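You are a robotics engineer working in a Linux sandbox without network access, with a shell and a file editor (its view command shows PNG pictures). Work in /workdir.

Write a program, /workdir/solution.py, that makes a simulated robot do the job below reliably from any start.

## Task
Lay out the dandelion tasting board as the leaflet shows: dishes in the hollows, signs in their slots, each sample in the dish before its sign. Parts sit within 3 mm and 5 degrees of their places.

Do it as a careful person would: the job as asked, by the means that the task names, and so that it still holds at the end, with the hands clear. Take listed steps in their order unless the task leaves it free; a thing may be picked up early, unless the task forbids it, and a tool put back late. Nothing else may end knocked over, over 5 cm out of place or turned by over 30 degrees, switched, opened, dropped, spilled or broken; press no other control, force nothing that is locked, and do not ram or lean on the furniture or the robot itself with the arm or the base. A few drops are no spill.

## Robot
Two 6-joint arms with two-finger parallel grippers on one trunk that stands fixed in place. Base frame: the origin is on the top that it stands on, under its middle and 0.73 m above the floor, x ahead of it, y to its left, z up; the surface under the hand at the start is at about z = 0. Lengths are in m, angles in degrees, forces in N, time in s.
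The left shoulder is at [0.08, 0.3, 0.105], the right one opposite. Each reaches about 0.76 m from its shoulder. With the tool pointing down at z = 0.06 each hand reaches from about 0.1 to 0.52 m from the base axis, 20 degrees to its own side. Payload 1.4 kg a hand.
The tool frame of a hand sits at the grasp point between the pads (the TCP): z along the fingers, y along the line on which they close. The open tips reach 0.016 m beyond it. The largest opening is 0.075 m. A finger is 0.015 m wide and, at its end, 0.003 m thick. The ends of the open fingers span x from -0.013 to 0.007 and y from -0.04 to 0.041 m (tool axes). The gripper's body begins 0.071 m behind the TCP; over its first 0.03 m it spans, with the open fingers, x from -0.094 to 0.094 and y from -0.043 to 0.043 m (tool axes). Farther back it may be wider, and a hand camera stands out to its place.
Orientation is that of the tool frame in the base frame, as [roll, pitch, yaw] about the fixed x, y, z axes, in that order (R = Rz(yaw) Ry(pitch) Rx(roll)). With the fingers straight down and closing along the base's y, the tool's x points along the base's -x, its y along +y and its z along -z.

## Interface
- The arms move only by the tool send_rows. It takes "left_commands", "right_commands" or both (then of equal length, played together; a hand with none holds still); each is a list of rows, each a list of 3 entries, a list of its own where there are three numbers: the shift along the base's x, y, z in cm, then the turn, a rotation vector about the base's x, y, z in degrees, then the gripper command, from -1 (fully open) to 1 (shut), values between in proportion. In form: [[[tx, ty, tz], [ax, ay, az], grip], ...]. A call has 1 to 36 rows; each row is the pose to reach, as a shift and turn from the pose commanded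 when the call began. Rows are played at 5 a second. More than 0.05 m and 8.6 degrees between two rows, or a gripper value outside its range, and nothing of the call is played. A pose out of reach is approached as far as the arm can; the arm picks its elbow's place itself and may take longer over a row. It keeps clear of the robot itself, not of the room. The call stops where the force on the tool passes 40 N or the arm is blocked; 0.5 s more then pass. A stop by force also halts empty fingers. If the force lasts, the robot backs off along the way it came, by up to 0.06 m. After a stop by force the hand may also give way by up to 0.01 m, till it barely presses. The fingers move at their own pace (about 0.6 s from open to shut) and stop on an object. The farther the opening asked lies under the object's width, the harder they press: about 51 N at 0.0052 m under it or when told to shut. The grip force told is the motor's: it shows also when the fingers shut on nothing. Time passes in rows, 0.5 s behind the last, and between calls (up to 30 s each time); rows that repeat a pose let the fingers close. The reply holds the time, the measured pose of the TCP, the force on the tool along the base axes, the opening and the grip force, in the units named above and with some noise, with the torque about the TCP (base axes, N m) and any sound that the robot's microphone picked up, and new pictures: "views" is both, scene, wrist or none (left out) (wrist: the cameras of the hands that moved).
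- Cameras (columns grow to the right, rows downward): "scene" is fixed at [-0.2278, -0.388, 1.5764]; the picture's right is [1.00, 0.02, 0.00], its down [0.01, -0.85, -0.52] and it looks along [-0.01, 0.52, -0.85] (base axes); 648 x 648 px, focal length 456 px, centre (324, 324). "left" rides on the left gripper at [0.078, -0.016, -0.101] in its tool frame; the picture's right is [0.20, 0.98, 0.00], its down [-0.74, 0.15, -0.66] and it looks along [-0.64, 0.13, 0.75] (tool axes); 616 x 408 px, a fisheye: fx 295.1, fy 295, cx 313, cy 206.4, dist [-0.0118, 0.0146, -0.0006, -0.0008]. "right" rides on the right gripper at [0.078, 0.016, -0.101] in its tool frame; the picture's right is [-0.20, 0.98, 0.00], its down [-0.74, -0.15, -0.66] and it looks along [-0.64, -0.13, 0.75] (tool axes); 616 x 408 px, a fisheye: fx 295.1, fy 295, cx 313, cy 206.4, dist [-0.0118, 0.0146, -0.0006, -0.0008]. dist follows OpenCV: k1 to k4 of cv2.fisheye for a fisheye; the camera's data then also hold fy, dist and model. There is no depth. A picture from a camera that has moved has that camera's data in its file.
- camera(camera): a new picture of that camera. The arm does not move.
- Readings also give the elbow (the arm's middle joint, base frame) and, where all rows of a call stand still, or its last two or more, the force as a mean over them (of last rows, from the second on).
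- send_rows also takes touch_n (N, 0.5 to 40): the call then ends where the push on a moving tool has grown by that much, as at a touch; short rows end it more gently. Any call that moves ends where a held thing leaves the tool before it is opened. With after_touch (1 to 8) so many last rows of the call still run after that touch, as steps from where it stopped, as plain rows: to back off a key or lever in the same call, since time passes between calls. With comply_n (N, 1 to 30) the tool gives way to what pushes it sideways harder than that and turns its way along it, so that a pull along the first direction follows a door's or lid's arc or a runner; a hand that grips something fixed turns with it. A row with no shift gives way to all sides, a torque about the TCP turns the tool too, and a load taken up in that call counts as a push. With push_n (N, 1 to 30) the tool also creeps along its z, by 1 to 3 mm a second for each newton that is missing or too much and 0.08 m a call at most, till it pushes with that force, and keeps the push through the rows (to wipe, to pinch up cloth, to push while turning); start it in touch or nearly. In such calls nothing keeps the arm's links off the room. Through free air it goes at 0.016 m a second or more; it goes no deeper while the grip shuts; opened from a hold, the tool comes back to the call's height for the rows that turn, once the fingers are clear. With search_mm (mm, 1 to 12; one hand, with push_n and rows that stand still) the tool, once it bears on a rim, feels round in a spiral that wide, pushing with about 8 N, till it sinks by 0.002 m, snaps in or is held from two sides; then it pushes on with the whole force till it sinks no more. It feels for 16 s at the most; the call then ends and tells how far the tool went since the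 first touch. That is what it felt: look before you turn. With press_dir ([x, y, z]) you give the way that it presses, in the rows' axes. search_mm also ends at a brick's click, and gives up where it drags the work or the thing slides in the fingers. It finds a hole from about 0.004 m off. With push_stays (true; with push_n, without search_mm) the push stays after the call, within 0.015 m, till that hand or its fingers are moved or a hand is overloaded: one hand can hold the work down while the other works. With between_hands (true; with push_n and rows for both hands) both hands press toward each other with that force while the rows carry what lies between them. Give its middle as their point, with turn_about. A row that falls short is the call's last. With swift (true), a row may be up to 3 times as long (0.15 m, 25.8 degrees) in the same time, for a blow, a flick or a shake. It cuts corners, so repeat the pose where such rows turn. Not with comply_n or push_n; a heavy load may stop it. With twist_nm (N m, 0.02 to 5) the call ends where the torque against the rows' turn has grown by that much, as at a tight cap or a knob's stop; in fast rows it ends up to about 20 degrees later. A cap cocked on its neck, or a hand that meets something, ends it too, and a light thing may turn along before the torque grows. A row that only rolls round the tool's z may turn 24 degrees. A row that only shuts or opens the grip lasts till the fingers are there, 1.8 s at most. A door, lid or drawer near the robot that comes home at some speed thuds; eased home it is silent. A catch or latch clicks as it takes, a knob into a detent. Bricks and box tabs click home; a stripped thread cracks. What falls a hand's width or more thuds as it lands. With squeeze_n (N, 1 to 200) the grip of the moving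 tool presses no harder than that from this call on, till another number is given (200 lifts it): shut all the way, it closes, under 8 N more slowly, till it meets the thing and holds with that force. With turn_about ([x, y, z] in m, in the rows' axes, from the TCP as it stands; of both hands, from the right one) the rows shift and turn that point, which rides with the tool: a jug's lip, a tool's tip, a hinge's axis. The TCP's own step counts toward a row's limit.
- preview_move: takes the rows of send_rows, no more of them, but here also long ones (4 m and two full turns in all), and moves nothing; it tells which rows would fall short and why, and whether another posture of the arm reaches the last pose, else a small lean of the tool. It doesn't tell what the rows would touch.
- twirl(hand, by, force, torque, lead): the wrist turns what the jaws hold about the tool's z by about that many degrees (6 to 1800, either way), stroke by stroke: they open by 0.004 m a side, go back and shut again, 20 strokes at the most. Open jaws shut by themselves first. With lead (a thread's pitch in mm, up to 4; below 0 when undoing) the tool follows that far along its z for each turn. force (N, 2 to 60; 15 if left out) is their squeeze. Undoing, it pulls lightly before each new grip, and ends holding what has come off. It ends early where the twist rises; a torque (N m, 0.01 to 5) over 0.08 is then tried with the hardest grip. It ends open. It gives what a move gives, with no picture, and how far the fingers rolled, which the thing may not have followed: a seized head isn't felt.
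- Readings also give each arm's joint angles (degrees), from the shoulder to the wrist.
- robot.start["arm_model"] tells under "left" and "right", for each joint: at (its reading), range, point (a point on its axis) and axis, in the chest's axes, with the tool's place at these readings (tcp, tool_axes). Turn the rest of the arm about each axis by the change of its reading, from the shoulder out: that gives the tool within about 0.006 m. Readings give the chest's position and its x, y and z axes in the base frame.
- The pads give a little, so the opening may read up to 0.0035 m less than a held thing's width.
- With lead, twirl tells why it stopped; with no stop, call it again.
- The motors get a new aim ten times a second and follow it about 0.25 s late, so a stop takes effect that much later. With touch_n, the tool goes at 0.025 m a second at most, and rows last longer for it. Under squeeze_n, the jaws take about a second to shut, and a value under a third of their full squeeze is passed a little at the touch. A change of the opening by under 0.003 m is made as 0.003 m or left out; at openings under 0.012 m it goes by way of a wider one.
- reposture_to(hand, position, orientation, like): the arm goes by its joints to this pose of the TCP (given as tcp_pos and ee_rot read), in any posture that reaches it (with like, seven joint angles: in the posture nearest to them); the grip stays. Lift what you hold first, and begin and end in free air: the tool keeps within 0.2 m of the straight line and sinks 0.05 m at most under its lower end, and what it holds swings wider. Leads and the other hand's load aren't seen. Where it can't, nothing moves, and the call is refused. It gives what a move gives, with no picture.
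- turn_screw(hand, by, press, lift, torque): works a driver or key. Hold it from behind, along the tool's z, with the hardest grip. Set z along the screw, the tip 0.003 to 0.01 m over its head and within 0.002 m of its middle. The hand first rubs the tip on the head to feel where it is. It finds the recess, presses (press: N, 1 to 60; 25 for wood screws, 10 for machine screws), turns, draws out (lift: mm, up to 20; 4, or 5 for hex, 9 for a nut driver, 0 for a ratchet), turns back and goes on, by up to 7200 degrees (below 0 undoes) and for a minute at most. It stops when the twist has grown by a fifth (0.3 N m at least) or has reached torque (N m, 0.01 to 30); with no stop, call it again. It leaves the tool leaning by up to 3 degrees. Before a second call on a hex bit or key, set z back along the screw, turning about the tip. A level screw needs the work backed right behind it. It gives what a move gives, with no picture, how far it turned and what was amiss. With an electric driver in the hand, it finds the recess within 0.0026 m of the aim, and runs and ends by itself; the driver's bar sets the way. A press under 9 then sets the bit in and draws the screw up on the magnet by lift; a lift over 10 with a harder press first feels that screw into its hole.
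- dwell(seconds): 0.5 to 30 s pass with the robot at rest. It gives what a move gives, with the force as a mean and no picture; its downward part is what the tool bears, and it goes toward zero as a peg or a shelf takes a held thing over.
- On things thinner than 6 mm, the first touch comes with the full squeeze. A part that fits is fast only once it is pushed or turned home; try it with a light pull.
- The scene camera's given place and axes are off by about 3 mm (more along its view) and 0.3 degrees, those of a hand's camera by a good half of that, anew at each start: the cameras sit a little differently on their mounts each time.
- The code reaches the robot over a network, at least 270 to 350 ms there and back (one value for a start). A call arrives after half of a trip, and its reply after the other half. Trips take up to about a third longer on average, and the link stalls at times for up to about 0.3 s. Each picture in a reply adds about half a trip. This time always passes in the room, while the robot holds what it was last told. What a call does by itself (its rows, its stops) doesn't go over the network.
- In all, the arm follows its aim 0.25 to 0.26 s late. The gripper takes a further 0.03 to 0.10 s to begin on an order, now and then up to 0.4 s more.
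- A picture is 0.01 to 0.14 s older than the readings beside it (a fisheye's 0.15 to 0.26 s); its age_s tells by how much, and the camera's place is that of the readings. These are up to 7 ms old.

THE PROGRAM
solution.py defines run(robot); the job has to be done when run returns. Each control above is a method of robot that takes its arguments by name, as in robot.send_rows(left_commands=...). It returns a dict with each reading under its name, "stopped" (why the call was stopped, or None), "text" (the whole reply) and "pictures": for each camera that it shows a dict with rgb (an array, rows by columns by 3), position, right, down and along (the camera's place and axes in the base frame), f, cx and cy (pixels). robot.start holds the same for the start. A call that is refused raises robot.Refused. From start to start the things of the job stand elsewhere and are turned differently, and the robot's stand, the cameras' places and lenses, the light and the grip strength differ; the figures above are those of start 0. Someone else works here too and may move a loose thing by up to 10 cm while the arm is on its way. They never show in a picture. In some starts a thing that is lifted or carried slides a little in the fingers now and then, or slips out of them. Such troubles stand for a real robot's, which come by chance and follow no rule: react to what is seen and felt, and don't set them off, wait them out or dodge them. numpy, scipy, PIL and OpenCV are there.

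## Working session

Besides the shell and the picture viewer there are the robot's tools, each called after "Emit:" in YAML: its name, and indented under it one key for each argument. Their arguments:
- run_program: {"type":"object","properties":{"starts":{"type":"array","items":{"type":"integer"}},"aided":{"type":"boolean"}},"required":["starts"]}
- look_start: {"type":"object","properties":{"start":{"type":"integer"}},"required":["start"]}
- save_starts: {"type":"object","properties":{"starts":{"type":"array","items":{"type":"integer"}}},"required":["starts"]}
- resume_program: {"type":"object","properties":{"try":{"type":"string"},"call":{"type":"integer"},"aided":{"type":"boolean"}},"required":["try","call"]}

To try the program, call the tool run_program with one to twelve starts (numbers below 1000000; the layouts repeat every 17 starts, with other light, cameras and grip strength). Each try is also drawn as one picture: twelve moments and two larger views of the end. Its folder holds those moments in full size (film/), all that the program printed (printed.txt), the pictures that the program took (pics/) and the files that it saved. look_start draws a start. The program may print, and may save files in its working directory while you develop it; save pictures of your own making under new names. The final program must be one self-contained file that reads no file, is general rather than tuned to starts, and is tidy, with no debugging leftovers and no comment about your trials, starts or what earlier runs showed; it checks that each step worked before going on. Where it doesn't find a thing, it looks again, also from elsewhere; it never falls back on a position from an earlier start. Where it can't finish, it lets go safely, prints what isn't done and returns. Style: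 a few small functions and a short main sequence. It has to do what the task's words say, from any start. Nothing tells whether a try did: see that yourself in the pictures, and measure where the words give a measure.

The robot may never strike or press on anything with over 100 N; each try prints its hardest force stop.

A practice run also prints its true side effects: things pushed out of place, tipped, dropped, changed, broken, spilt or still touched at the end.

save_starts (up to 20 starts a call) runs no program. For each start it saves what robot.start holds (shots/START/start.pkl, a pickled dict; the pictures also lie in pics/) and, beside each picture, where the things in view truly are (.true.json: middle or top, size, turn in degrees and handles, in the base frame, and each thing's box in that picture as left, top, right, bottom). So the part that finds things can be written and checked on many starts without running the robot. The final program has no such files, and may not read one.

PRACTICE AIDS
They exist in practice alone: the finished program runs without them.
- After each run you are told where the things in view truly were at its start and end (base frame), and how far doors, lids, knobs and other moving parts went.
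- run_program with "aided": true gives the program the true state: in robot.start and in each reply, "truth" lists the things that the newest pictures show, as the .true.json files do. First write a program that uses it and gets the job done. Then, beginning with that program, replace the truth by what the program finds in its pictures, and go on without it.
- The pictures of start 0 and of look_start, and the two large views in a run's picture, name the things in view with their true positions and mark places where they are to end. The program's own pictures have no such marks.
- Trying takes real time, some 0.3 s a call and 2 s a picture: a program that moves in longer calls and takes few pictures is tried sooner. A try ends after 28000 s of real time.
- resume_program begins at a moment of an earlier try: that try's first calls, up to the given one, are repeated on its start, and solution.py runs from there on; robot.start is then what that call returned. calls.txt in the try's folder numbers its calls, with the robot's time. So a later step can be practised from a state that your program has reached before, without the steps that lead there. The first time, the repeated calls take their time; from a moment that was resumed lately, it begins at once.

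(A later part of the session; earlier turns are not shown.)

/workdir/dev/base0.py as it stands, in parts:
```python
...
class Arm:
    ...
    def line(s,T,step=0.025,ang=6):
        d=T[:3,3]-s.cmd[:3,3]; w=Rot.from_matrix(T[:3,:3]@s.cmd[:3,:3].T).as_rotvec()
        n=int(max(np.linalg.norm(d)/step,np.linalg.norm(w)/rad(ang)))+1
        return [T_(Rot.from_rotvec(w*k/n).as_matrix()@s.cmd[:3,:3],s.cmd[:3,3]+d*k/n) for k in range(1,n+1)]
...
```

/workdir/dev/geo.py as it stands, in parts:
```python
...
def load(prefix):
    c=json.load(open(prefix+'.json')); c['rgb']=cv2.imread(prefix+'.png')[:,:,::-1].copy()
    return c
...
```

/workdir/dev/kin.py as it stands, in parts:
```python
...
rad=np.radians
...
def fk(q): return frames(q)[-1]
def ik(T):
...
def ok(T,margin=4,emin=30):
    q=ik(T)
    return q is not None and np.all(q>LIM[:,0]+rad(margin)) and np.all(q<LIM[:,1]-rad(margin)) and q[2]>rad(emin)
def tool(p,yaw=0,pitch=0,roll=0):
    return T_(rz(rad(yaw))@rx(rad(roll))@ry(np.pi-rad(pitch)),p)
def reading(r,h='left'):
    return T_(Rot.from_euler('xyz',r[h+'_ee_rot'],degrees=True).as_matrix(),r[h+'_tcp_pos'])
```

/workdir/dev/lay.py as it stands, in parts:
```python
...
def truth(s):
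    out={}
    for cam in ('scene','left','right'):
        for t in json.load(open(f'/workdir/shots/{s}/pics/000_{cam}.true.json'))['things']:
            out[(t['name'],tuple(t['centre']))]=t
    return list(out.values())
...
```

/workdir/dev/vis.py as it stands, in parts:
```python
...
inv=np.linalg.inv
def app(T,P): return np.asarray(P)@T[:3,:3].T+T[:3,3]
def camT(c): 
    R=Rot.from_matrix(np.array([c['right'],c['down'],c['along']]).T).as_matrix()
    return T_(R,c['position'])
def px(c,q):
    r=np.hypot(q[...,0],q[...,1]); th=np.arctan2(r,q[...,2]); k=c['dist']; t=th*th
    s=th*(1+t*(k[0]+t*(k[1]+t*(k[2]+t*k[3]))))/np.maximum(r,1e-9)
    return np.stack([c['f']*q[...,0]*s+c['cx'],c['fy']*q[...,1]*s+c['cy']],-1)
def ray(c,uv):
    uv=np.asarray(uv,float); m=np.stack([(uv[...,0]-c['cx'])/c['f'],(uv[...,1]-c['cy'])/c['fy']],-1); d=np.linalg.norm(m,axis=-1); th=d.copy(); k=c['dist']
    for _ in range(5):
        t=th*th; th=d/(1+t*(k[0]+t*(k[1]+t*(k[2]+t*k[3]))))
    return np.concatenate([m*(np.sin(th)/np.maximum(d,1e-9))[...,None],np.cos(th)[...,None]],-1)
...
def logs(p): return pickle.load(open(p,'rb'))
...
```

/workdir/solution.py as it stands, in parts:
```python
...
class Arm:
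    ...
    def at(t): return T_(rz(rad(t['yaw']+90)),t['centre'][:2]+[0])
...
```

View /workdir/dev/m.png

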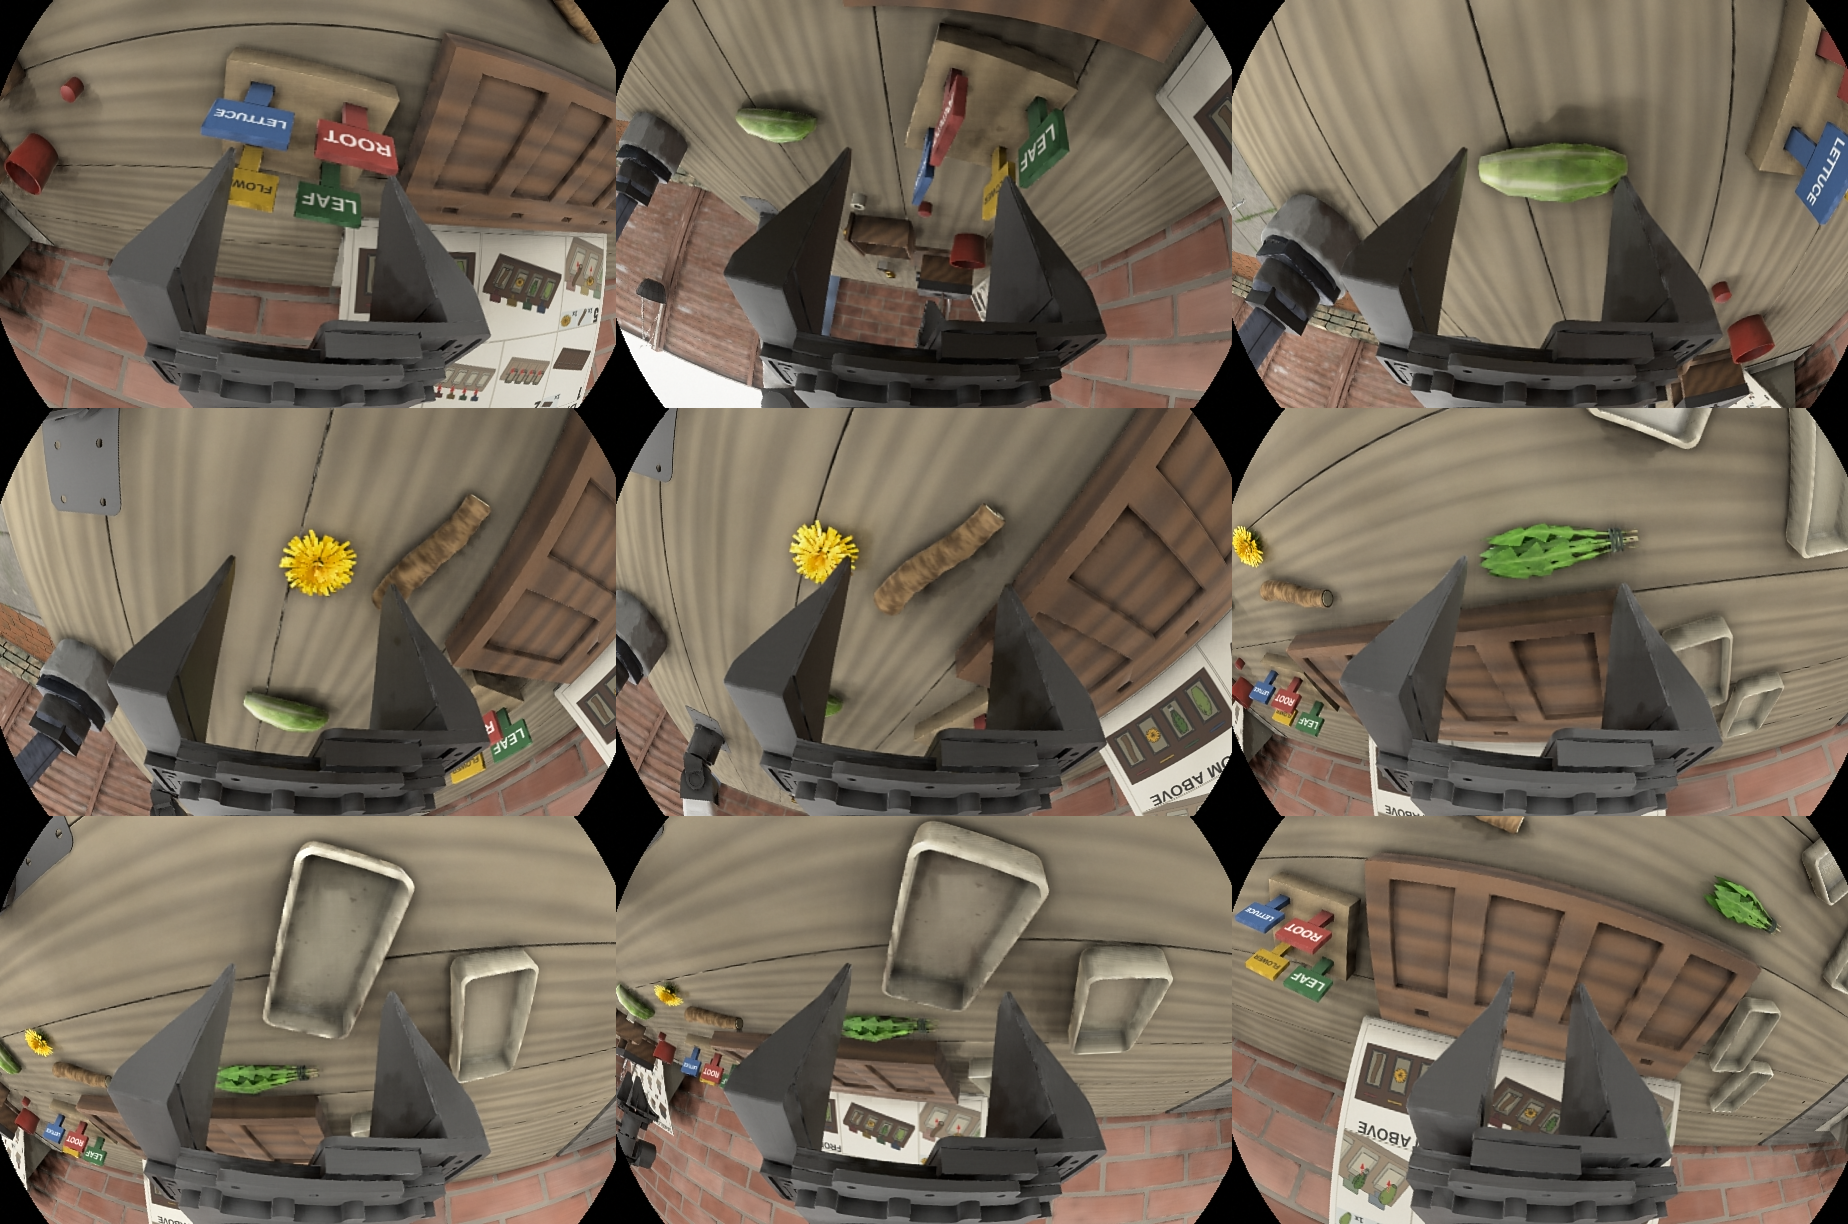

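```bash
cd /workdir/dev; cat > t6.py <<'E'
from vis import *
from scipy.optimize import least_squares
P=logs('c13.pkl')['pics']
X=P[31]['X']; c=P[31]; print(X,[P[i]['opening'] for i in range(31,37)])
def tri(obs):
    f=lambda p:np.ravel([px(c,app(inv(X),[p[0],s*(p[1]+o/2),p[2]]))-uv for s,o,uv in obs])
    r=least_squares(f,[0,0.01,-0.03]); return r.x*1000,np.abs(r.fun).max()
print('tipL',tri([(-1,.075,(234,149)),(-1,.06,(250,150)),(-1,.03,(281,155)),(-1,.015,(297,157))]))
print('tipR',tri([(1,.075,(391,176)),(1,.06,(377,173)),(1,.03,(348,167)),(1,.015,(334,164))]))
print('outL',tri([(-1,.075,(108,274)),(-1,.06,(129,280)),(-1,.03,(175,289)),(-1,.015,(200,292))]))
print('outR',tri([(1,.075,(489,333)),(1,.06,(474,335)),(1,.03,(440,338)),(1,.015,(419,338))]))
ims=[]
for i in (31,34):
    im=P[i]['rgb'][130:408,90:510].astype(np.float32); im=np.clip(255*(im/200)**0.7,0,255).astype(np.uint8)
    im=cv2.resize(im,None,fx=3,fy=3,interpolation=cv2.INTER_CUBIC)
    for u in range(100,510,50): cv2.putText(im,str(u),((u-90)*3,12),0,.4,(0,255,255),1); cv2.line(im,((u-90)*3+1,0),((u-90)*3+1,8),(0,255,255),1)
    for v in range(150,408,50): cv2.putText(im,str(v),(0,(v-130)*3),0,.4,(0,255,255),1); cv2.line(im,(0,(v-130)*3+1),(8,(v-130)*3+1),(0,255,255),1)
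    ims.append(im)
cv2.imwrite('m.png',np.vstack(ims)[:,:,::-1])
E
python3 t6.py; python3 - <<'E'
import sys; sys.path.insert(0,'/workdir/dev')
from vis import *
for s in range(17):
    d=logs(f'/workdir/shots/{s}/start.pkl'); q=rad(np.delete(d['left_joint angles'],2)); c=d['pictures']['left']
    print(s,(fk(q)[:3,3]-d['left_tcp_pos'])*1000,d['chest position'],(inv(reading(d))@camT(c))[:3,3]*1000,c['f'],c['cx'],c['cy'],c['rgb'].shape)
E
```

```text
[[ 0.203 -0.739 -0.643  0.077]
 [ 0.979  0.153  0.133 -0.016]
 [ 0.    -0.656  0.755 -0.101]
 [ 0.     0.     0.     1.   ]] [0.0751, 0.0599, 0.045, 0.0301, 0.0149, 0.0]
tipL (array([ 4.482,  1.061, 18.032]), np.float64(1.0962363968919817))
tipR (array([ 3.952,  1.887, 18.675]), np.float64(0.48150666947822174))
outL (array([  4.279,  25.531, -59.663]), np.float64(2.1600476852256634))
outR (array([  2.954,  25.287, -66.719]), np.float64(0.8921685687183754))
0 [0.052 0.063 0.199] [0.0002, -0.0001, 0.1049] [  77.721  -15.319 -100.839] 295.1 313.0 206.4 (408, 616, 3)
1 [-0.122  0.268 -0.436] [-0.0003, 0.0, 0.105] [  77.536  -15.427 -100.581] 295.1 313.0 206.4 (408, 616, 3)
2 [0.067 0.266 0.125] [-0.0001, -0.0002, 0.1049] [  78.042  -16.785 -100.695] 295.1 313.0 206.4 (408, 616, 3)
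3 [0.066 0.428 0.379] [-0.0001, 0.0001, 0.105] [  78.057  -15.787 -100.868] 295.1 313.0 206.4 (408, 616, 3)
4 [0.111 0.172 0.193] [0.0001, -0.0, 0.105] [  77.244  -15.644 -100.904] 295.1 313.0 206.4 (408, 616, 3)
5 [ 0.485 -0.132  0.223] [0.0, -0.0001, 0.1049] [  78.218  -16.429 -100.933] 295.1 313.0 206.4 (408, 616, 3)
6 [0.348 0.054 0.16 ] [0.0001, 0.0, 0.105] [  77.336  -15.651 -100.609] 295.1 313.0 206.4 (408, 616, 3)
7 [ 0.167 -0.129  0.305] [0.0001, -0.0001, 0.1052] [  77.714  -15.627 -100.644] 295.1 313.0 206.4 (408, 616, 3)
8 [-0.046 -0.219  0.154] [0.0001, 0.0001, 0.1049] [  77.968  -16.119 -100.999] 295.1 313.0 206.4 (408, 616, 3)
9 [-0.286  0.156 -0.033] [-0.0001, -0.0001, 0.105] [  77.739  -15.458 -100.379] 295.1 313.0 206.4 (408, 616, 3)
10 [-0.055 -0.048 -0.181] [0.0, 0.0002, 0.1049] [  77.31   -16.018 -100.774] 295.1 313.0 206.4 (408, 616, 3)
11 [ 0.191  0.262 -0.223] [0.0, -0.0, 0.1049] [  77.196  -16.052 -100.945] 295.1 313.0 206.4 (408, 616, 3)
12 [-0.161 -0.09   0.033] [0.0001, -0.0, 0.105] [  77.881  -16.015 -100.424] 295.1 313.0 206.4 (408, 616, 3)
13 [ 0.009 -0.054  0.01 ] [0.0002, -0.0, 0.1051] [  77.011  -16.06  -100.784] 295.1 313.0 206.4 (408, 616, 3)
14 [-0.17   0.064  0.071] [0.0, -0.0, 0.1051] [  77.496  -15.452 -100.942] 295.1 313.0 206.4 (408, 616, 3)
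15 [ 0.193 -0.124  0.053] [0.0001, -0.0, 0.1048] [  77.972  -16.228 -100.771] 295.1 313.0 206.4 (408, 616, 3)
16 [-0.072 -0.134  0.024] [-0.0, -0.0, 0.1051] [  78.535  -16.427 -100.563] 295.1 313.0 206.4 (408, 616, 3)
```

View /workdir/dev/m.png

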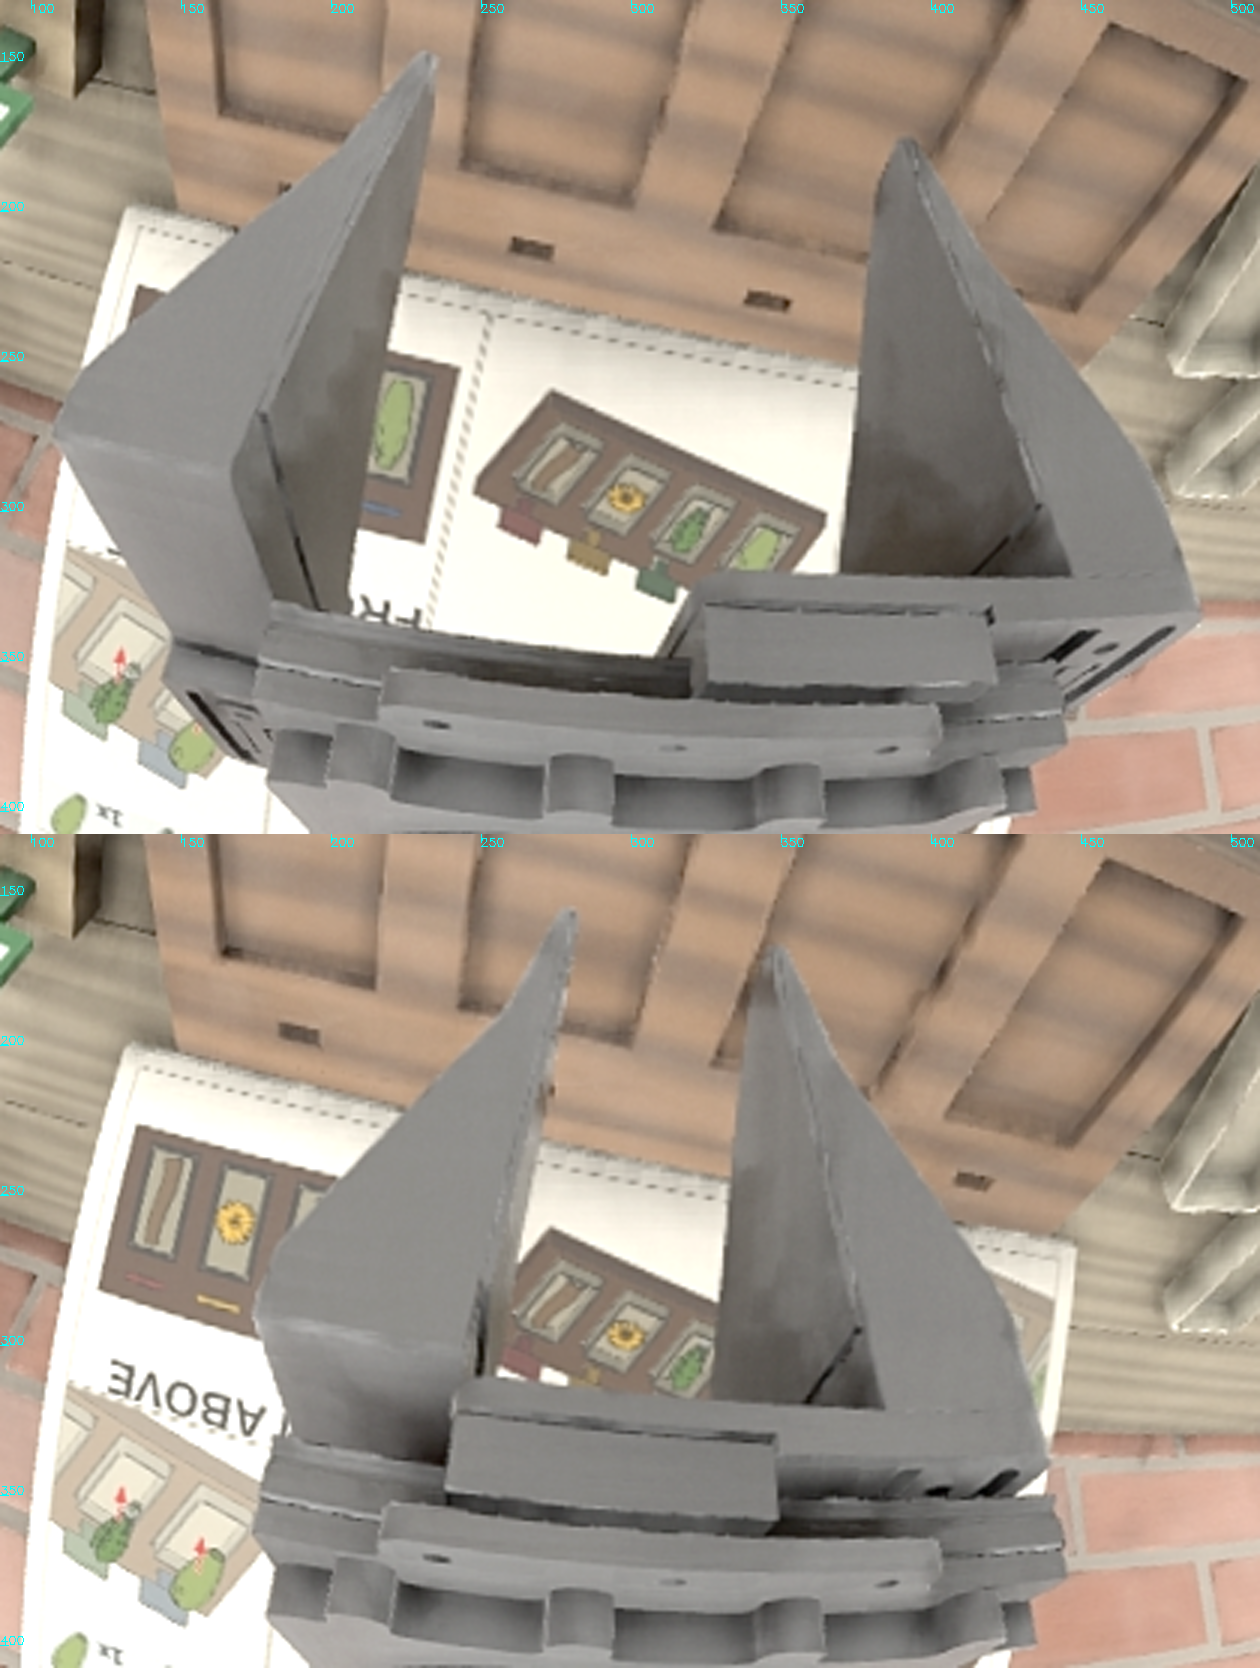

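```bash
cd /workdir/dev; cat > t6.py <<'E'
from vis import *
from scipy.optimize import least_squares
P=logs('c13.pkl')['pics']
X=P[31]['X']; c=P[31]
def hit(uv,ax,val):
    d=X[:3,:3]@ray(c,uv); return (X[:3,3]+d*(val-X[ax,3])/d[ax])*1000
def tri(obs):
    f=lambda p:np.ravel([px(c,app(inv(X),[p[0],s*(p[1]+o/2),p[2]]))-uv for s,o,uv in obs])
    r=least_squares(f,[0,0.01,-0.03]); return r.x*1000,np.abs(r.fun).max()
print('knee',tri([(-1,.075,(200,184)),(-1,.03,(257,190))]),tri([(1,.075,(420,217)),(1,.03,(374,208))]))
print('shoulder',tri([(-1,.075,(117,257)),(-1,.03,(183,266))]),tri([(1,.075,(472,283)),(1,.03,(424,287))]))
print('pad corner',tri([(-1,.075,(177,268)),(-1,.03,(250,279))]),tri([(1,.075,(437,298)),(1,.03,(375,294))]))
print('inner corner',tri([(-1,.075,(167,288)),(-1,.03,(242,298))]))
print('rail',tri([(1,.075,(324,321)),(1,.03,(243,313))]))
for uv in ((235,153),(232,172),(228,195),(218,260),(207,333)): print('L far',uv,hit(uv,1,-.0375))
for uv in ((388,179),(381,197),(376,250),(370,320)): print('R far',uv,hit(uv,1,.0375))
for uv in ((233,150),(205,212),(177,268)): print('L near',uv,hit(uv,1,-.0375))
for uv in ((393,179),(415,240),(437,298)): print('R near',uv,hit(uv,1,.0375))
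E
python3 t6.py
```

```text
knee (array([  6.286,   7.944, -13.555]), np.float64(1.4003491956461005)) (array([ 3.419, 10.546, -9.118]), np.float64(0.6972411945371562))
shoulder (array([  5.213,  24.994, -52.797]), np.float64(2.7189189227972292)) (array([  3.428,  24.331, -46.02 ]), np.float64(3.2867280984379477))
pad corner (array([  4.133,   4.63 , -51.91 ]), np.float64(0.9338464648471358)) (array([  7.297,   2.64 , -54.172]), np.float64(0.42639508108521795))
inner corner (array([  2.625,   6.116, -58.24 ]), np.float64(1.9461192378025203))
rail (array([  4.093, -35.087, -62.921]), np.float64(0.7396828821550798))
L far (235, 153) [  3.62  -37.5    15.047]
L far (232, 172) [ -3.872 -37.5    10.158]
L far (228, 195) [-11.663 -37.5     2.581]
L far (218, 260) [-31.949 -37.5   -19.885]
L far (207, 333) [-46.986 -37.5   -50.167]
R far (388, 179) [ 3.235 37.5   16.067]
R far (381, 197) [-7.729 37.5   15.049]
R far (376, 250) [-24.949  37.5    -6.178]
R far (370, 320) [-43.838  37.5   -35.716]
L near (233, 150) [  8.415 -37.5     9.726]
L near (205, 212) [ 11.09  -37.5   -33.784]
L near (177, 268) [ 16.971 -37.5   -60.733]
R near (393, 179) [ 7.146 37.5   10.783]
R near (415, 240) [  8.058  37.5   -29.287]
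R near (437, 298) [ 10.532  37.5   -56.478]
```

```bash
cd /workdir/dev; cat e1.py e2.py e4.py; head -c 2500 ../runs/004_start0/printed.txt; echo; head -c 2500 ../runs/007_start6/printed.txt
```

```text
def run(robot):
    a=Arm(robot)
    T=tool((0.38,0.3,0.12),0,5)
    a.r=robot.reposture_to(hand='left',position=[float(v) for v in T[:3,3]],orientation=[float(v) for v in Rot.from_matrix(T[:3,:3]).as_euler('xyz',degrees=True)])
    print(a.r['text']); a.cmd=T
    rng=np.random.default_rng(0)
    for T in (T,tool((0.47,0.35,0.11),-80,10)):
        a.go(T)
        q0=ik(T)
        for d in list(np.arange(0,2.1,0.25))+list(np.arange(1.75,-2.1,-0.25))+list(np.arange(-1.75,0.1,0.25)):
            a.play([fk(q0+rad(d)*np.array([1,1,-1,1,1,1]))]*2)
        for k in range(25):
            a.go(fk(q0+rad(rng.uniform(-2,2,6))),hold=k%3)
            if k%5==0: a.play([a.cmd]*5)
    a.save()
def run(robot):
    a=Arm(robot)
    tr={t['name']:np.array(t['centre']) for t in robot.start['truth']}
    b=tr['tasting board']
    T=tool((0.36,0.3,0.125),0,5)
    a.r=robot.reposture_to(hand='left',position=[float(v) for v in T[:3,3]],orientation=[float(v) for v in Rot.from_matrix(T[:3,:3]).as_euler('xyz',degrees=True)])
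    a.cmd=T
    rng=np.random.default_rng(int(b[0]*1000))
    cam=np.array([0.078,-0.016,-0.101]); look=np.array([-0.35,0.1,0.93])
    Ts=[]
    while len(Ts)<44:
        yaw=rng.uniform(-120,120); T=tool((0,0,0),yaw,rng.uniform(-30,35),rng.uniform(-25,25))
        aim=b+[rng.uniform(-0.1,0.06),rng.uniform(-0.14,0.14),0]
        d=T[:3,:3]@look
        T[:3,3]=aim-d*rng.uniform(0.17,0.36)-T[:3,:3]@cam
        if ok(T) and T[2,3]>0.11 and T[0,3]<0.46 and (T@[0.1,0,-0.1,1])[2]>0.12 and np.hypot(T[0,3]-0.06,T[1,3]-0.3)>0.18 and (T@[-0.09,0,-0.1,1])[0]<0.54: Ts.append(T)
    while Ts:
        q=ik(a.cmd); i=int(np.argmin([np.abs(ik(T)-q).max() for T in Ts]))
        T=Ts.pop(i)
        q1=ik(T)
        if min(fk(q+(q1-q)*k)[2,3] for k in np.linspace(0,1,10))<0.1: continue
        a.jgo(T,views='wrist')
    a.save()
def run(robot):
    a=Arm(robot)
    tr={t['name']:t for t in robot.start['truth']}
    T=tool((0.36,0.3,0.125),0,5)
    a.r=robot.reposture_to(hand='left',position=[float(v) for v in T[:3,3]],orientation=[float(v) for v in Rot.from_matrix(T[:3,:3]).as_euler('xyz',degrees=True)])
    a.cmd=T
    def at(t): return T_(rz(rad(t['yaw']+90)),t['centre'][:2]+[0])
    B=at(tr['tasting board'])
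    rng=np.random.default_rng(1)
    T0=B@tool((0.062,-0.04,0.085),0,20); a.go(T0)
    for mode in range(5):
        for k in range(7):
            T=T_(p=rng.uniform(-0.0015,0.0015,3))@T0; q=ik(T)
            up=ik(T_(p=(0,0,0.012))@T)-q; up[[0,4,5]]=rad([1.2,1.5,1.5])
            if mode==0: Ts=[fk(q+up*f) for f in (1,1,1,0,0)]
            if mode==1: Ts=[fk(q+up*f) for f in (1,1,0.8,0.6,0.4,0.2,0.1,0,0)]
            if mode==2: Ts=[fk(q+up*f) for f in (1.6,1.6,1.2,0.8,0.4,0,0)]
            if mode==3: Ts=[fk(q+rad([1,1,1,1,1,1])*f) for f in (1,-0.9,0.8,-0.7,0.6,-0.5,0.4,-0.3,0.2,-0.1,0)]
            if mode==4: Ts=[fk(q+rad([1,1,1,1,1,1])*f) for f in np.repeat((0.9,-0.75,0.6,-0.5,0.4,-0.3,0.2,0),2)]
            a.play(Ts,views='wrist'); a.log[-1]['mode']=mode
    a.save()
    a.grip=1
    S=at(tr['root sign'])
    a.go(S@tool((-0.04,-0.03,0.12),0,10))
    a.go(S@tool((-0.045,-0.03,0.03),0,10),views='wrist')
    for x in (-0.03,-0.02,-0.01,0.0):
        a.go(S@tool((x,-0.03,0.028),0,10)); print(x,a.r['left_tcp_pos'],a.cmd[:3,3],a.r.get('left_mean force'))
    a.go(S@tool((-0.045,-0.03,0.03),0,10),views='wrist')
    a.go(S@tool((-0.045,-0.03,0.1),0,10))
    a.go(B@tool((-0.12,0,0.1),0,0)); a.go(B@tool((-0.12,0,0.03),0,0))
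    for x in (-0.1,-0.09,-0.08,-0.07):
        a.go(B@tool((x,0,0.03),0,0)); print(x,a.r['left_tcp_pos'],a.cmd[:3,3],a.r.get('left_mean force'))
    a.go(B@tool((-0.12,0,0.03),0,0)); a.go(B@tool((-0.12,0,0.1),0,0),views='wrist')
t: 1.0
left_tcp_pos: [0.3809, 0.2989, 0.1196]
left_ee_rot: [-179.7, 4.7, -179.8]
left_wrist_force: [0.6, 0.3, 1.3]
left_wrist_torque: [0.01, 0.0, -0.01]
left_opening: 0.0751
left_grip_force: 0.1
left_joint angles: [0.1, 16.0, 0.0, 86.9, 72.4, 89.8, 0.2]
left_elbow: [0.1529, 0.3, 0.3588]
right_tcp_pos: [0.3959, -0.2969, 0.1222]
right_ee_rot: [179.8, -1.5, 179.5]
right_wrist_force: [-0.1, -0.9, 0.6]
right_wrist_torque: [0.01, 0.03, 0.01]
right_opening: 0.0751
right_grip_force: 0.1
right_joint angles: [0.3, 25.7, 0.0, 73.9, 81.9, 89.8, 0.8]
right_elbow: [0.1951, -0.2991, 0.343]
chest position: [0.0002, -0.0001, 0.1049]
chest axes: [[1.0, 0.0, 0.0], [0.0, 1.0, 0.0], [0.0, 0.0, 1.0]]

-0.03 [0.3638, 0.044, 0.0328] [0.36827545 0.04482691 0.028     ] [-2.39, 0.35, 1.54]
-0.02 [0.3753, 0.0457, 0.0331] [0.37809173 0.046735   0.028     ] [-2.02, 0.79, 1.05]
-0.01 [0.385, 0.0472, 0.033] [0.387908   0.04864309 0.028     ] [-2.0, 0.28, 1.73]
0.0 [0.3959, 0.0493, 0.0331] [0.39772427 0.05055118 0.028     ] [-2.31, 0.77, 1.46]
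-0.1 [0.2993, 0.3364, 0.0303] [0.30138053 0.33471557 0.03      ] [-0.92, -0.29, -0.1]
-0.09 [0.3023, 0.3356, 0.0304] [0.31134248 0.33384402 0.03      ] [-2.21, 0.99, -0.17]
-0.08 [0.3036, 0.3351, 0.0309] [0.32130442 0.33297246 0.03      ] [-3.66, 0.8, 0.43]
-0.07 [0.3057, 0.3341, 0.0324] [0.33126637 0.3321009  0.03      ] [-4.74, 0.7, 0.49]
```

```bash
cd /workdir/dev; python3 - <<'E'
from vis import *
L=logs('../runs/004_start0/log.pkl')['log']
prev=None
for i,e in enumerate(L[:34]):
    qc=ik(e['cmd'][-1]); qr=ik(reading(e['r']))
    if i==0: q0=qc
    print(i,np.round(np.degrees(qc-q0)[0],2),np.round(np.degrees(qr-qc)*[1,1,-1,1,1,1],2))
for p in ('../runs/005_start1/log.pkl','../runs/005_start3/log.pkl'):
    L=logs(p)['log']; A=[]
    for e in L[1:]:
        if len(e['cmd'])<5: continue
        qc=ik(e['cmd'][-1]); d=np.degrees(qc-ik(e['cmd'][-5])); err=np.degrees(ik(reading(e['r']))-qc)
        A.append(np.where(np.abs(d)>0.8,err*np.sign(d),np.nan))
    print(np.nanmean(A,0),np.nanstd(A,0))
L=logs('../runs/007_start6/log.pkl')['log']
for m in range(5):
    E=np.array([(reading(e['r'])[:3,3]-e['cmd'][-1][:3,3])*1000 for e in L if e.get('mode')==m]); print(m,E.mean(0),E.std(0))
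E
```

```text
0 0.0 [ 0.04  0.47  0.46  0.29 -0.28  0.24]
1 0.0 [ 0.02  0.44  0.43  0.28 -0.28  0.22]
2 0.25 [-0.08  0.27  0.22  0.19 -0.23  0.02]
3 0.5 [-0.16  0.05  0.02 -0.03 -0.17 -0.16]
4 0.75 [-0.29 -0.25 -0.31 -0.31 -0.42 -0.39]
5 1.0 [-0.24 -0.25 -0.25 -0.2  -0.46 -0.44]
6 1.25 [-0.13 -0.11 -0.1  -0.13 -0.39 -0.43]
7 1.5 [-0.21 -0.13 -0.08 -0.12 -0.41 -0.12]
8 1.75 [-0.2  -0.18 -0.14 -0.08 -0.36 -0.2 ]
9 2.0 [-0.24 -0.25 -0.3  -0.2  -0.41 -0.34]
10 1.75 [-0.04  0.02 -0.02  0.05 -0.16 -0.14]
11 1.5 [0.11 0.15 0.13 0.13 0.09 0.11]
12 1.25 [0.36 0.37 0.33 0.35 0.34 0.36]
13 1.0 [0.34 0.51 0.45 0.47 0.18 0.34]
14 0.75 [0.35 0.52 0.43 0.48 0.23 0.44]
15 0.5 [0.19 0.37 0.24 0.18 0.26 0.38]
16 0.25 [0.26 0.45 0.26 0.36 0.5  0.46]
17 0.0 [ 0.15  0.08 -0.24 -0.11  0.44  0.45]
18 -0.25 [0.14 0.38 0.09 0.26 0.25 0.24]
19 -0.5 [0.17 0.55 0.28 0.42 0.38 0.27]
20 -0.75 [ 0.23  0.35 -0.01  0.09  0.42  0.43]
21 -1.0 [-0.05  0.22  0.03  0.23  0.11  0.05]
22 -1.25 [0.04 0.54 0.34 0.47 0.35 0.25]
23 -1.5 [-0.    0.16 -0.16  0.01  0.37  0.31]
24 -1.75 [-0.06  0.43  0.14  0.3   0.26 -0.05]
25 -2.0 [0.1  0.34 0.2  0.21 0.29 0.21]
26 -1.75 [-0.12  0.05 -0.1   0.04  0.05 -0.  ]
27 -1.5 [-0.21 -0.18 -0.33 -0.2  -0.2  -0.2 ]
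28 -1.25 [-0.16 -0.27 -0.31 -0.06 -0.1  -0.15]
29 -1.0 [-0.24 -0.48 -0.53 -0.32 -0.35 -0.33]
30 -0.75 [-0.18 -0.3  -0.28 -0.21 -0.27 -0.37]
31 -0.5 [-0.1  -0.38 -0.43 -0.24 -0.19 -0.39]
32 -0.25 [-0.14 -0.2  -0.12 -0.17 -0.19 -0.14]
33 0.0 [ 0.01 -0.24 -0.19 -0.16 -0.11 -0.09]
[-0.185 -0.363 -0.318 -0.271 -0.286 -0.277] [0.187 0.245 0.265 0.236 0.138 0.27 ]
[-0.251 -0.293 -0.269 -0.201 -0.226 -0.201] [0.189 0.296 0.431 0.22  0.139 0.269]
0 [-0.036 -1.138  1.366] [0.506 1.072 1.075]
1 [-0.198 -0.235  0.252] [0.465 0.608 1.251]
2 [-0.162 -0.297  0.764] [0.441 0.497 1.494]
3 [-0.917 -0.167  0.279] [0.415 0.27  0.492]
4 [-1.117 -0.333 -0.092] [0.524 0.275 0.269]
```

```bash
cd /workdir/dev; python3 - <<'E'
from vis import *
for p in (-20,-10,-5,0,5,10,20,30,40):
    row=[]
    for r in np.arange(0.08,0.66,0.04):
        z=[z for z in np.arange(0.0,0.4,0.005) if ok(tool((0.06+r,0.3,z),0,p),4,26)]
        row.append(f'{z[-1]*100:4.0f}' if z else '   -')
    print(f'{p:4d}',''.join(row))
print('   r',''.join(f'{r*100:4.0f}' for r in np.arange(0.08,0.66,0.04)))
E
python3 - <<'E'
import pickle
d=pickle.load(open('/workdir/shots/0/start.pkl','rb'))
print({k:(type(v).__name__) for k,v in d.items()})
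print({k:v for k,v in d['pictures']['left'].items() if k!='rgb'})
E
```

```text
 -20   10  10  10  10   8   6   4   -   -   -   -   -   -   -   -
 -10   10  12  12  12  12  11   9   6   2   -   -   -   -   -   -
  -5   11  13  14  14  14  14  12  10   6   0   -   -   -   -   -
   0   12  14  15  16  16  16  14  12  10   5   -   -   -   -   -
   5   12  15  16  18  18  18  17  15  12   9   3   -   -   -   -
  10   13  16  18  20  20  20  19  18  16  12   8   -   -   -   -
  20   14  18  21  23  24  24  24  23  22  19  16   9   -   -   -
  30   17  22  25  27  29  29  29  29  27  25  22  17  10   -   -
  40   20  26  30  32  33  34  34  34  32  30  28  24  18  12   1
   r    8  12  16  20  24  28  32  36  40  44  48  52  56  60  64
{'stopped': 'NoneType', 'text': 'str', 't': 'float', 'left_tcp_pos': 'list', 'left_ee_rot': 'list', 'left_wrist_force': 'list', 'left_wrist_torque': 'list', 'left_opening': 'float', 'left_grip_force': 'float', 'left_joint angles': 'list', 'left_elbow': 'list', 'right_tcp_pos': 'list', 'right_ee_rot': 'list', 'right_wrist_force': 'list', 'right_wrist_torque': 'list', 'right_opening': 'float', 'right_grip_force': 'float', 'right_joint angles': 'list', 'right_elbow': 'list', 'chest position': 'list', 'chest axes': 'list', 'pictures': 'dict', 'arm_model': 'dict'}
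{'position': array([0.3204, 0.2816, 0.219 ]), 'right': array([-2.019e-01,  9.794e-01, -6.000e-04]), 'down': array([0.7487, 0.1548, 0.6445]), 'along': array([ 0.6314,  0.1297, -0.7645]), 'f': 295.1, 'cx': 313.0, 'cy': 206.4, 'fy': 295.0, 'dist': array([-0.0118,  0.0146, -0.0006, -0.0008]), 'model': 'fisheye', 'age_s': 0.164}
```

```bash
cd /workdir/dev
cat > p1.py <<'E'
"""Lay out the dandelion tasting board with the left arm and the camera on its wrist.

Lengths are in metres and poses are 4x4 matrices. The world frame lies on the table.
A thing's own frame lies under its middle, with x pointing away from the robot once
the thing is in its place.
"""
import itertools

import cv2
import numpy as np
from scipy.ndimage import gaussian_filter1d
from scipy.optimize import least_squares
from scipy.spatial.transform import Rotation

inv, norm, rad = np.linalg.inv, np.linalg.norm, np.radians
MM = 0.001


class Trouble(Exception):
    """A step did not work out; the table has to be looked over again."""


# ---------------------------------------------------------------- poses

def shift(x=0.0, y=0.0, z=0.0):
    pose = np.eye(4)
    pose[:3, 3] = x, y, z
    return pose


def turn(axis, angle):
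    """Turn about the x, y or z axis (0, 1, 2) by an angle in radians."""
    pose, i, j = np.eye(4), (axis + 1) % 3, (axis + 2) % 3
    pose[i, i] = pose[j, j] = np.cos(angle)
    pose[j, i], pose[i, j] = np.sin(angle), -np.sin(angle)
    return pose


def placed(x, y, z=0.0, yaw=0.0):
    return shift(x, y, z) @ turn(2, rad(yaw))


def pointing(tilt=0.0, lean=0.0):
    """Fingers down and closing along y, their tips tilted ahead and leaning to the left."""
    return turn(0, rad(lean)) @ turn(1, np.pi - rad(tilt))


def to_pose(step):
    pose = shift(*step[:3])
    pose[:3, :3] = cv2.Rodrigues(np.array(step[3:6], float))[0]
    return pose


def to_step(pose):
    return np.r_[pose[:3, 3], Rotation.from_matrix(pose[:3, :3]).as_rotvec()]


def apply(pose, points):
    return np.asarray(points) @ pose[:3, :3].T + pose[:3, 3]


def heading(pose):
    return np.degrees(np.arctan2(pose[1, 0], pose[0, 0]))


def apart(a, b):
    """Distance and angle (degrees) between two poses."""
    step = to_step(inv(a) @ b)
    return norm(step[:3]), np.degrees(norm(step[3:]))


def between(a, b, share):
    turned = to_pose(share * to_step(inv(a) @ b))
    return shift(*(share * (b - a)[:3, 3])) @ a @ shift(*-turned[:3, 3]) @ turned


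# ---------------------------------------------------------------- arm

BASE = np.array([0.06, 0.3, 0.105])
SHOULDER, UPPER_ARM, FOREARM, WRIST = 0.02, 0.264, (-0.06, 0, 0.245), 0.0741
HAND = np.array([0.044, 0, 0.1661])
LIMITS = rad([[-140, 165], [-83, 113], [27, 170], [-83, 83], [8, 172], [-112, 112]])
WIDEST = 0.075
BACKLASH = rad(0.18)


def forward(q):
    """Tool pose for six joint angles."""
    return (shift(*BASE) @ turn(2, -q[0]) @ shift(SHOULDER) @ turn(1, q[1]) @ shift(z=UPPER_ARM)
            @ turn(1, q[2]) @ shift(*FOREARM) @ turn(1, q[3]) @ shift(z=WRIST)
            @ turn(0, np.pi / 2 - q[4]) @ turn(2, -q[5]) @ shift(*HAND))


def inverse(pose):
    """Joint angles for a tool pose; the elbow comes out straight where the pose is too far."""
    wrist = pose[:3, 3] - pose[:3, :3] @ HAND - BASE
    azimuth = np.arctan2(wrist[1], wrist[0])
    m = turn(2, -azimuth) @ pose
    pitch = np.arctan2(m[0, 2], m[2, 2]) % (2 * np.pi)
    out = np.hypot(wrist[0], wrist[1]) - SHOULDER - WRIST * np.sin(pitch)
    up = wrist[2] - WRIST * np.cos(pitch)
    lower, crook = norm(FOREARM), np.arctan2(-FOREARM[0], FOREARM[2])
    bend = np.arccos(np.clip((out**2 + up**2 - UPPER_ARM**2 - lower**2) / (2 * UPPER_ARM * lower), -1, 1))
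    lift = np.arctan2(out, up) - np.arctan2(lower * np.sin(bend), UPPER_ARM + lower * np.cos(bend))
    return np.array([-azimuth, lift, bend + crook, pitch - lift - bend - crook,
                     np.pi / 2 + np.arcsin(np.clip(m[1, 2], -1, 1)), -np.arctan2(m[1, 0], m[1, 1])])


def tool_reading(reply):
    pose = shift(*reply['left_tcp_pos'])
    pose[:3, :3] = Rotation.from_euler('xyz', reply['left_ee_rot'], degrees=True).as_matrix()
    return pose


class Arm:
    """The left arm. It takes true poses: its calibration turns them into joint readings."""

    def __init__(self, robot):
        self.robot, self.reply = robot, robot.start
        view = robot.start['pictures']['left']
        camera = shift(*view['position'])
        camera[:3, :3] = Rotation.from_matrix(np.c_[view['right'], view['down'], view['along']]).as_matrix()
        self.given_mount = inv(tool_reading(self.reply)) @ camera
        self.aim = self.first_joints = self.joints()
        self.gap, self.squeeze, self.slack = WIDEST, 20, 0.0
        self.set_errors(np.zeros(18))

    def set_errors(self, errors):
        """Errors of the six joint readings, of the arm's stand and of the camera's mount."""
        self.errors, self.offsets = errors, errors[:6]
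        drift = forward(self.first_joints) - forward(self.first_joints + self.offsets)
        self.stand = to_pose(errors[6:12]) @ shift(*drift[:3, 3])
        self.from_world = inv(self.stand)
        self.mount = to_pose(errors[12:]) @ self.given_mount

    def joints(self):
        return inverse(tool_reading(self.reply))

    def opening(self):
        return self.reply['left_opening']

    def pose_at(self, q):
        return self.stand @ forward(q + self.offsets)

    def joints_for(self, pose):
        return inverse(self.from_world @ pose) - self.offsets

    def true_joints(self):
        return self.joints() + [self.slack, 0, 0, 0, 0, 0]

    def pose(self):
        return self.pose_at(self.true_joints())

    def reaches(self, pose, spare=0.0):
        q = self.joints_for(pose)
        return bool(np.all(q > LIMITS[:, 0] + rad(spare)) and np.all(q < LIMITS[:, 1] - rad(spare)))

    def play(self, path, view=False):
        """Send joint angles as rows, one after the other."""
        for first in range(0, len(path), 36):
            part, origin = path[first:first + 36], forward(self.aim)
            rows = [[(100 * (pose - origin)[:3, 3]).tolist(),
                     np.degrees(to_step(pose @ inv(origin))[3:]).tolist(),
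                     float(np.clip(1 - 2 * self.gap / WIDEST, -1, 1))] for pose in map(forward, part)]
            before = self.joints()
            shown = 'wrist' if view and first + 36 >= len(path) else 'none'
            self.reply = self.robot.send_rows(left_commands=rows, views=shown, squeeze_n=self.squeeze)
            swung = np.diff([before[0]] + [q[0] for q in part])
            swung = swung[np.abs(swung) > 2 * BACKLASH]
            self.slack = -BACKLASH * np.sign(swung[-1]) if len(swung) else self.slack
            self.aim = part[-1]
            if self.reply['stopped'] or 'out of reach' in self.reply['text']:
                self.aim = self.joints()
                raise Trouble(f"the arm stopped: {self.reply['stopped'] or 'out of reach'}")

    def rows_along(self, course, pace):
        """Joint angles along course(0..1), easing in and out, about `pace` apart at most."""
        poses = [forward(course(share)) for share in np.linspace(0, 1, 9)]
        steps = np.array([apart(a, b) for a, b in zip(poses, poses[1:])])
        count = int(8 * np.pi / 2 * max(steps[:, 0].max() / pace, steps[:, 1].max() / 6)) + 1
        return [course(0.5 - 0.5 * np.cos(np.pi * k / count)) for k in range(1, count + 1)]

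    def swing(self, *goals):
        """Go through poses by the joints."""
        stops = [self.aim] + [self.joints_for(goal) for goal in goals]
        self.play([q for a, b in zip(stops, stops[1:])
                   for q in self.rows_along(lambda share: a + share * (b - a), 0.03)])

    def slide(self, goal, pace=0.012):
        """Go to a pose along a straight line."""
        start = self.pose_at(self.aim)
        self.play(self.rows_along(lambda share: self.joints_for(between(start, goal, share)), pace))

    def settle(self, view=False):
        """Shake off the joints' friction, so that the arm stands where it was aimed."""
        self.play([self.aim + rad(0.1 * k * (-1)**k) for k in range(10, -1, -1)] + [self.aim], view)
        self.aim = self.joints()

    def grip(self, gap, squeeze=20):
        self.gap, self.squeeze = gap, squeeze
        self.play([self.aim] * 7)

    def look(self):
        self.play([self.aim] * 2, view=True)
        return Picture(self)
E
cat > d0.py <<'E'
import pickle
class Picture:
    def __init__(s,arm): SHOTS.append(dict(view=arm.reply['pictures']['left'],q=arm.true_joints(),opening=arm.opening(),tag=TAG[0]))
SHOTS=[]; TAG=['']
def run(robot):
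    arm=Arm(robot); truth={(t['name'],tuple(t['centre'])):t for t in robot.start['truth']}
    def see(T,tag):
        if not arm.reaches(T): print('skip',tag); return
        arm.swing(T); TAG[0]=tag; arm.look()
        for t in arm.reply['truth']: truth[(t['name'],tuple(t['centre']))]=t
    az=[70,40,10,-20,-50,-75]
    for a in az: see(placed(.06,.3,0,a)@shift(.16,0,.13)@pointing(0),'in')
    for a in az[::-1]: see(placed(.06,.3,0,a)@shift(.33,0,.17)@pointing(10),'out')
    T=list(truth.values()); at=lambda t:placed(*t['centre'][:2],0,t['yaw']+90)
    B=at([t for t in T if t['name']=='tasting board'][0])
    for x,y,yaw,tilt,z in ((-.06,-.05,80,10,.13),(-.06,0,40,0,.125),(-.06,0,0,30,.15),(-.06,0,-40,0,.125),(-.06,.05,-80,10,.13)):
        see(B@placed(x,y,z,yaw)@pointing(tilt),'cal')
    for t in sorted(T,key=lambda t:t['centre'][1]):
        n=t['name']
        if not any(k in n for k in('dish','root sign','flower sign','heart','sprig','bloom','stick')): continue
        p=np.array(t['centre']); a=np.degrees(np.arctan2(p[1]-.3,p[0]-.06))
        for tilt in range(20 if 'sign' in n else 0,45,5):
            G=placed(p[0],p[1],.115 if 'sign' in n else .1,t['yaw']+90 if 'dish' in n or 'sign' in n else a)@shift(-.03 if p[0]>.4 else 0)@pointing(tilt)
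            if arm.reaches(G,2): break
        if p[0]>.4 or arm.pose()[0,3]>.38:
            q=arm.pose(); arm.swing(placed(.06,.3,0,np.degrees(np.arctan2(q[1,3]-.3,q[0,3]-.06)))@shift(.28,0,.16)@pointing(10),placed(.06,.3,0,a)@shift(.28,0,.16)@pointing(10))
        see(G,n)
    pickle.dump(dict(shots=SHOTS,truth=T,first=arm.first_joints,mount=arm.given_mount),open('data.pkl','wb'))
    print(len(SHOTS),len(T))
E
cat p1.py d0.py > ../solution.py; python3 - <<'E'
exec(open('p1.py').read())
import kin
q=rad([10,20,80,60,80,30]); print(np.abs(forward(q)-kin.fk(q)).max(), np.degrees(inverse(forward(q))), np.abs(placed(.1,.2,.3,20)@pointing(10,5)-kin.tool((.1,.2,.3),20,10,5)).max())
a,b=forward(q),forward(q+0.3); print(np.abs(between(a,b,1)-b).max(), between(a,b,.5)[:3,3]-(a+b)[:3,3]/2)
print(pointing(0,10)[:3,2],pointing(10)[:3,2])
E
```

```text
0.0 [10. 20. 80. 60. 80. 30.] 2.7755575615628914e-17
1.1102230246251565e-16 [0. 0. 0.]
[ 1.22464680e-16  1.73648178e-01 -9.84807753e-01] [ 0.17364818  0.         -0.98480775]
```

Emit:
run_program:
  starts: [0]
  aided: true

```text
start 0: the program ran to its end; ended at 151 s after 60 calls; force stops 0; side effects: none; picture: runs/008_start0/film.png
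truly, at the start (base frame, m): tasting board middle [0.414, 0.311, 0.013], turned -81.0 degrees; tasting dish middle [0.248, 0.547, 0.011], turned -97.0 degrees; lettuce sign middle [0.438, -0.004, 0.038], turned -87.0 degrees; lettuce heart middle [0.203, 0.115, 0.014], turned 19.0 degrees; tasting dish middle [0.222, 0.635, 0.011], turned -105.0 degrees; leaf sign middle [0.491, 0.059, 0.038], turned -87.0 degrees; dandelion leaf sprig middle [0.228, 0.43, 0.01], turned -89.0 degrees; tasting dish middle [0.464, 0.556, 0.011], turned -83.0 degrees; flower sign middle [0.494, -0.001, 0.038], turned -87.0 degrees; dandelion bloom middle [0.311, 0.076, 0.009], turned -68.0 degrees; tasting dish middle [0.458, 0.67, 0.011], turned -79.0 degrees; root sign middle [0.435, 0.056, 0.038], turned -87.0 degrees; root stick middle [0.219, 0.25, 0.01], turned 72.0 degrees; mill hopper middle [0.452, -0.255, 0.023], turned -90.0 degrees; grounds drawer middle [0.298, -0.246, 0.024], turned -86.0 degrees; spindle cap middle [0.377, -0.135, 0.009], turned -90.0 degrees
truly, at the end (base frame, m): tasting board middle [0.414, 0.311, 0.013], turned -81.0 degrees; tasting dish middle [0.248, 0.547, 0.011], turned -97.0 degrees; lettuce sign middle [0.438, -0.004, 0.038], turned -87.0 degrees; lettuce heart middle [0.203, 0.115, 0.014], turned 19.0 degrees; tasting dish middle [0.222, 0.635, 0.011], turned -105.0 degrees; leaf sign middle [0.491, 0.059, 0.038], turned -87.0 degrees; dandelion leaf sprig middle [0.228, 0.43, 0.01], turned -89.0 degrees; tasting dish middle [0.464, 0.556, 0.011], turned -83.0 degrees; flower sign middle [0.494, -0.001, 0.038], turned -87.0 degrees; dandelion bloom middle [0.311, 0.076, 0.009], turned -68.0 degrees; tasting dish middle [0.458,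 0.67, 0.011], turned -79.0 degrees; root sign middle [0.435, 0.056, 0.038], turned -87.0 degrees; root stick middle [0.219, 0.25, 0.01], turned 72.0 degrees; mill hopper middle [0.452, -0.255, 0.023], turned -90.0 degrees; grounds drawer middle [0.298, -0.246, 0.024], turned -86.0 degrees; spindle cap middle [0.377, -0.135, 0.009], turned -90.0 degrees
27 17
```

```bash
cd /workdir/dev; python3 - <<'E'
import pickle,cv2,numpy as np
D=pickle.load(open('../runs/008_start0/data.pkl','rb'))
ims=[cv2.resize(s['view']['rgb'],None,fx=.6,fy=.6,interpolation=cv2.INTER_AREA) for s in D['shots']][:25]
cv2.imwrite('m.png',np.vstack([np.hstack(ims[k:k+5]) for k in range(0,25,5)])[:,:,::-1])
E
```

```text
(no output)
```

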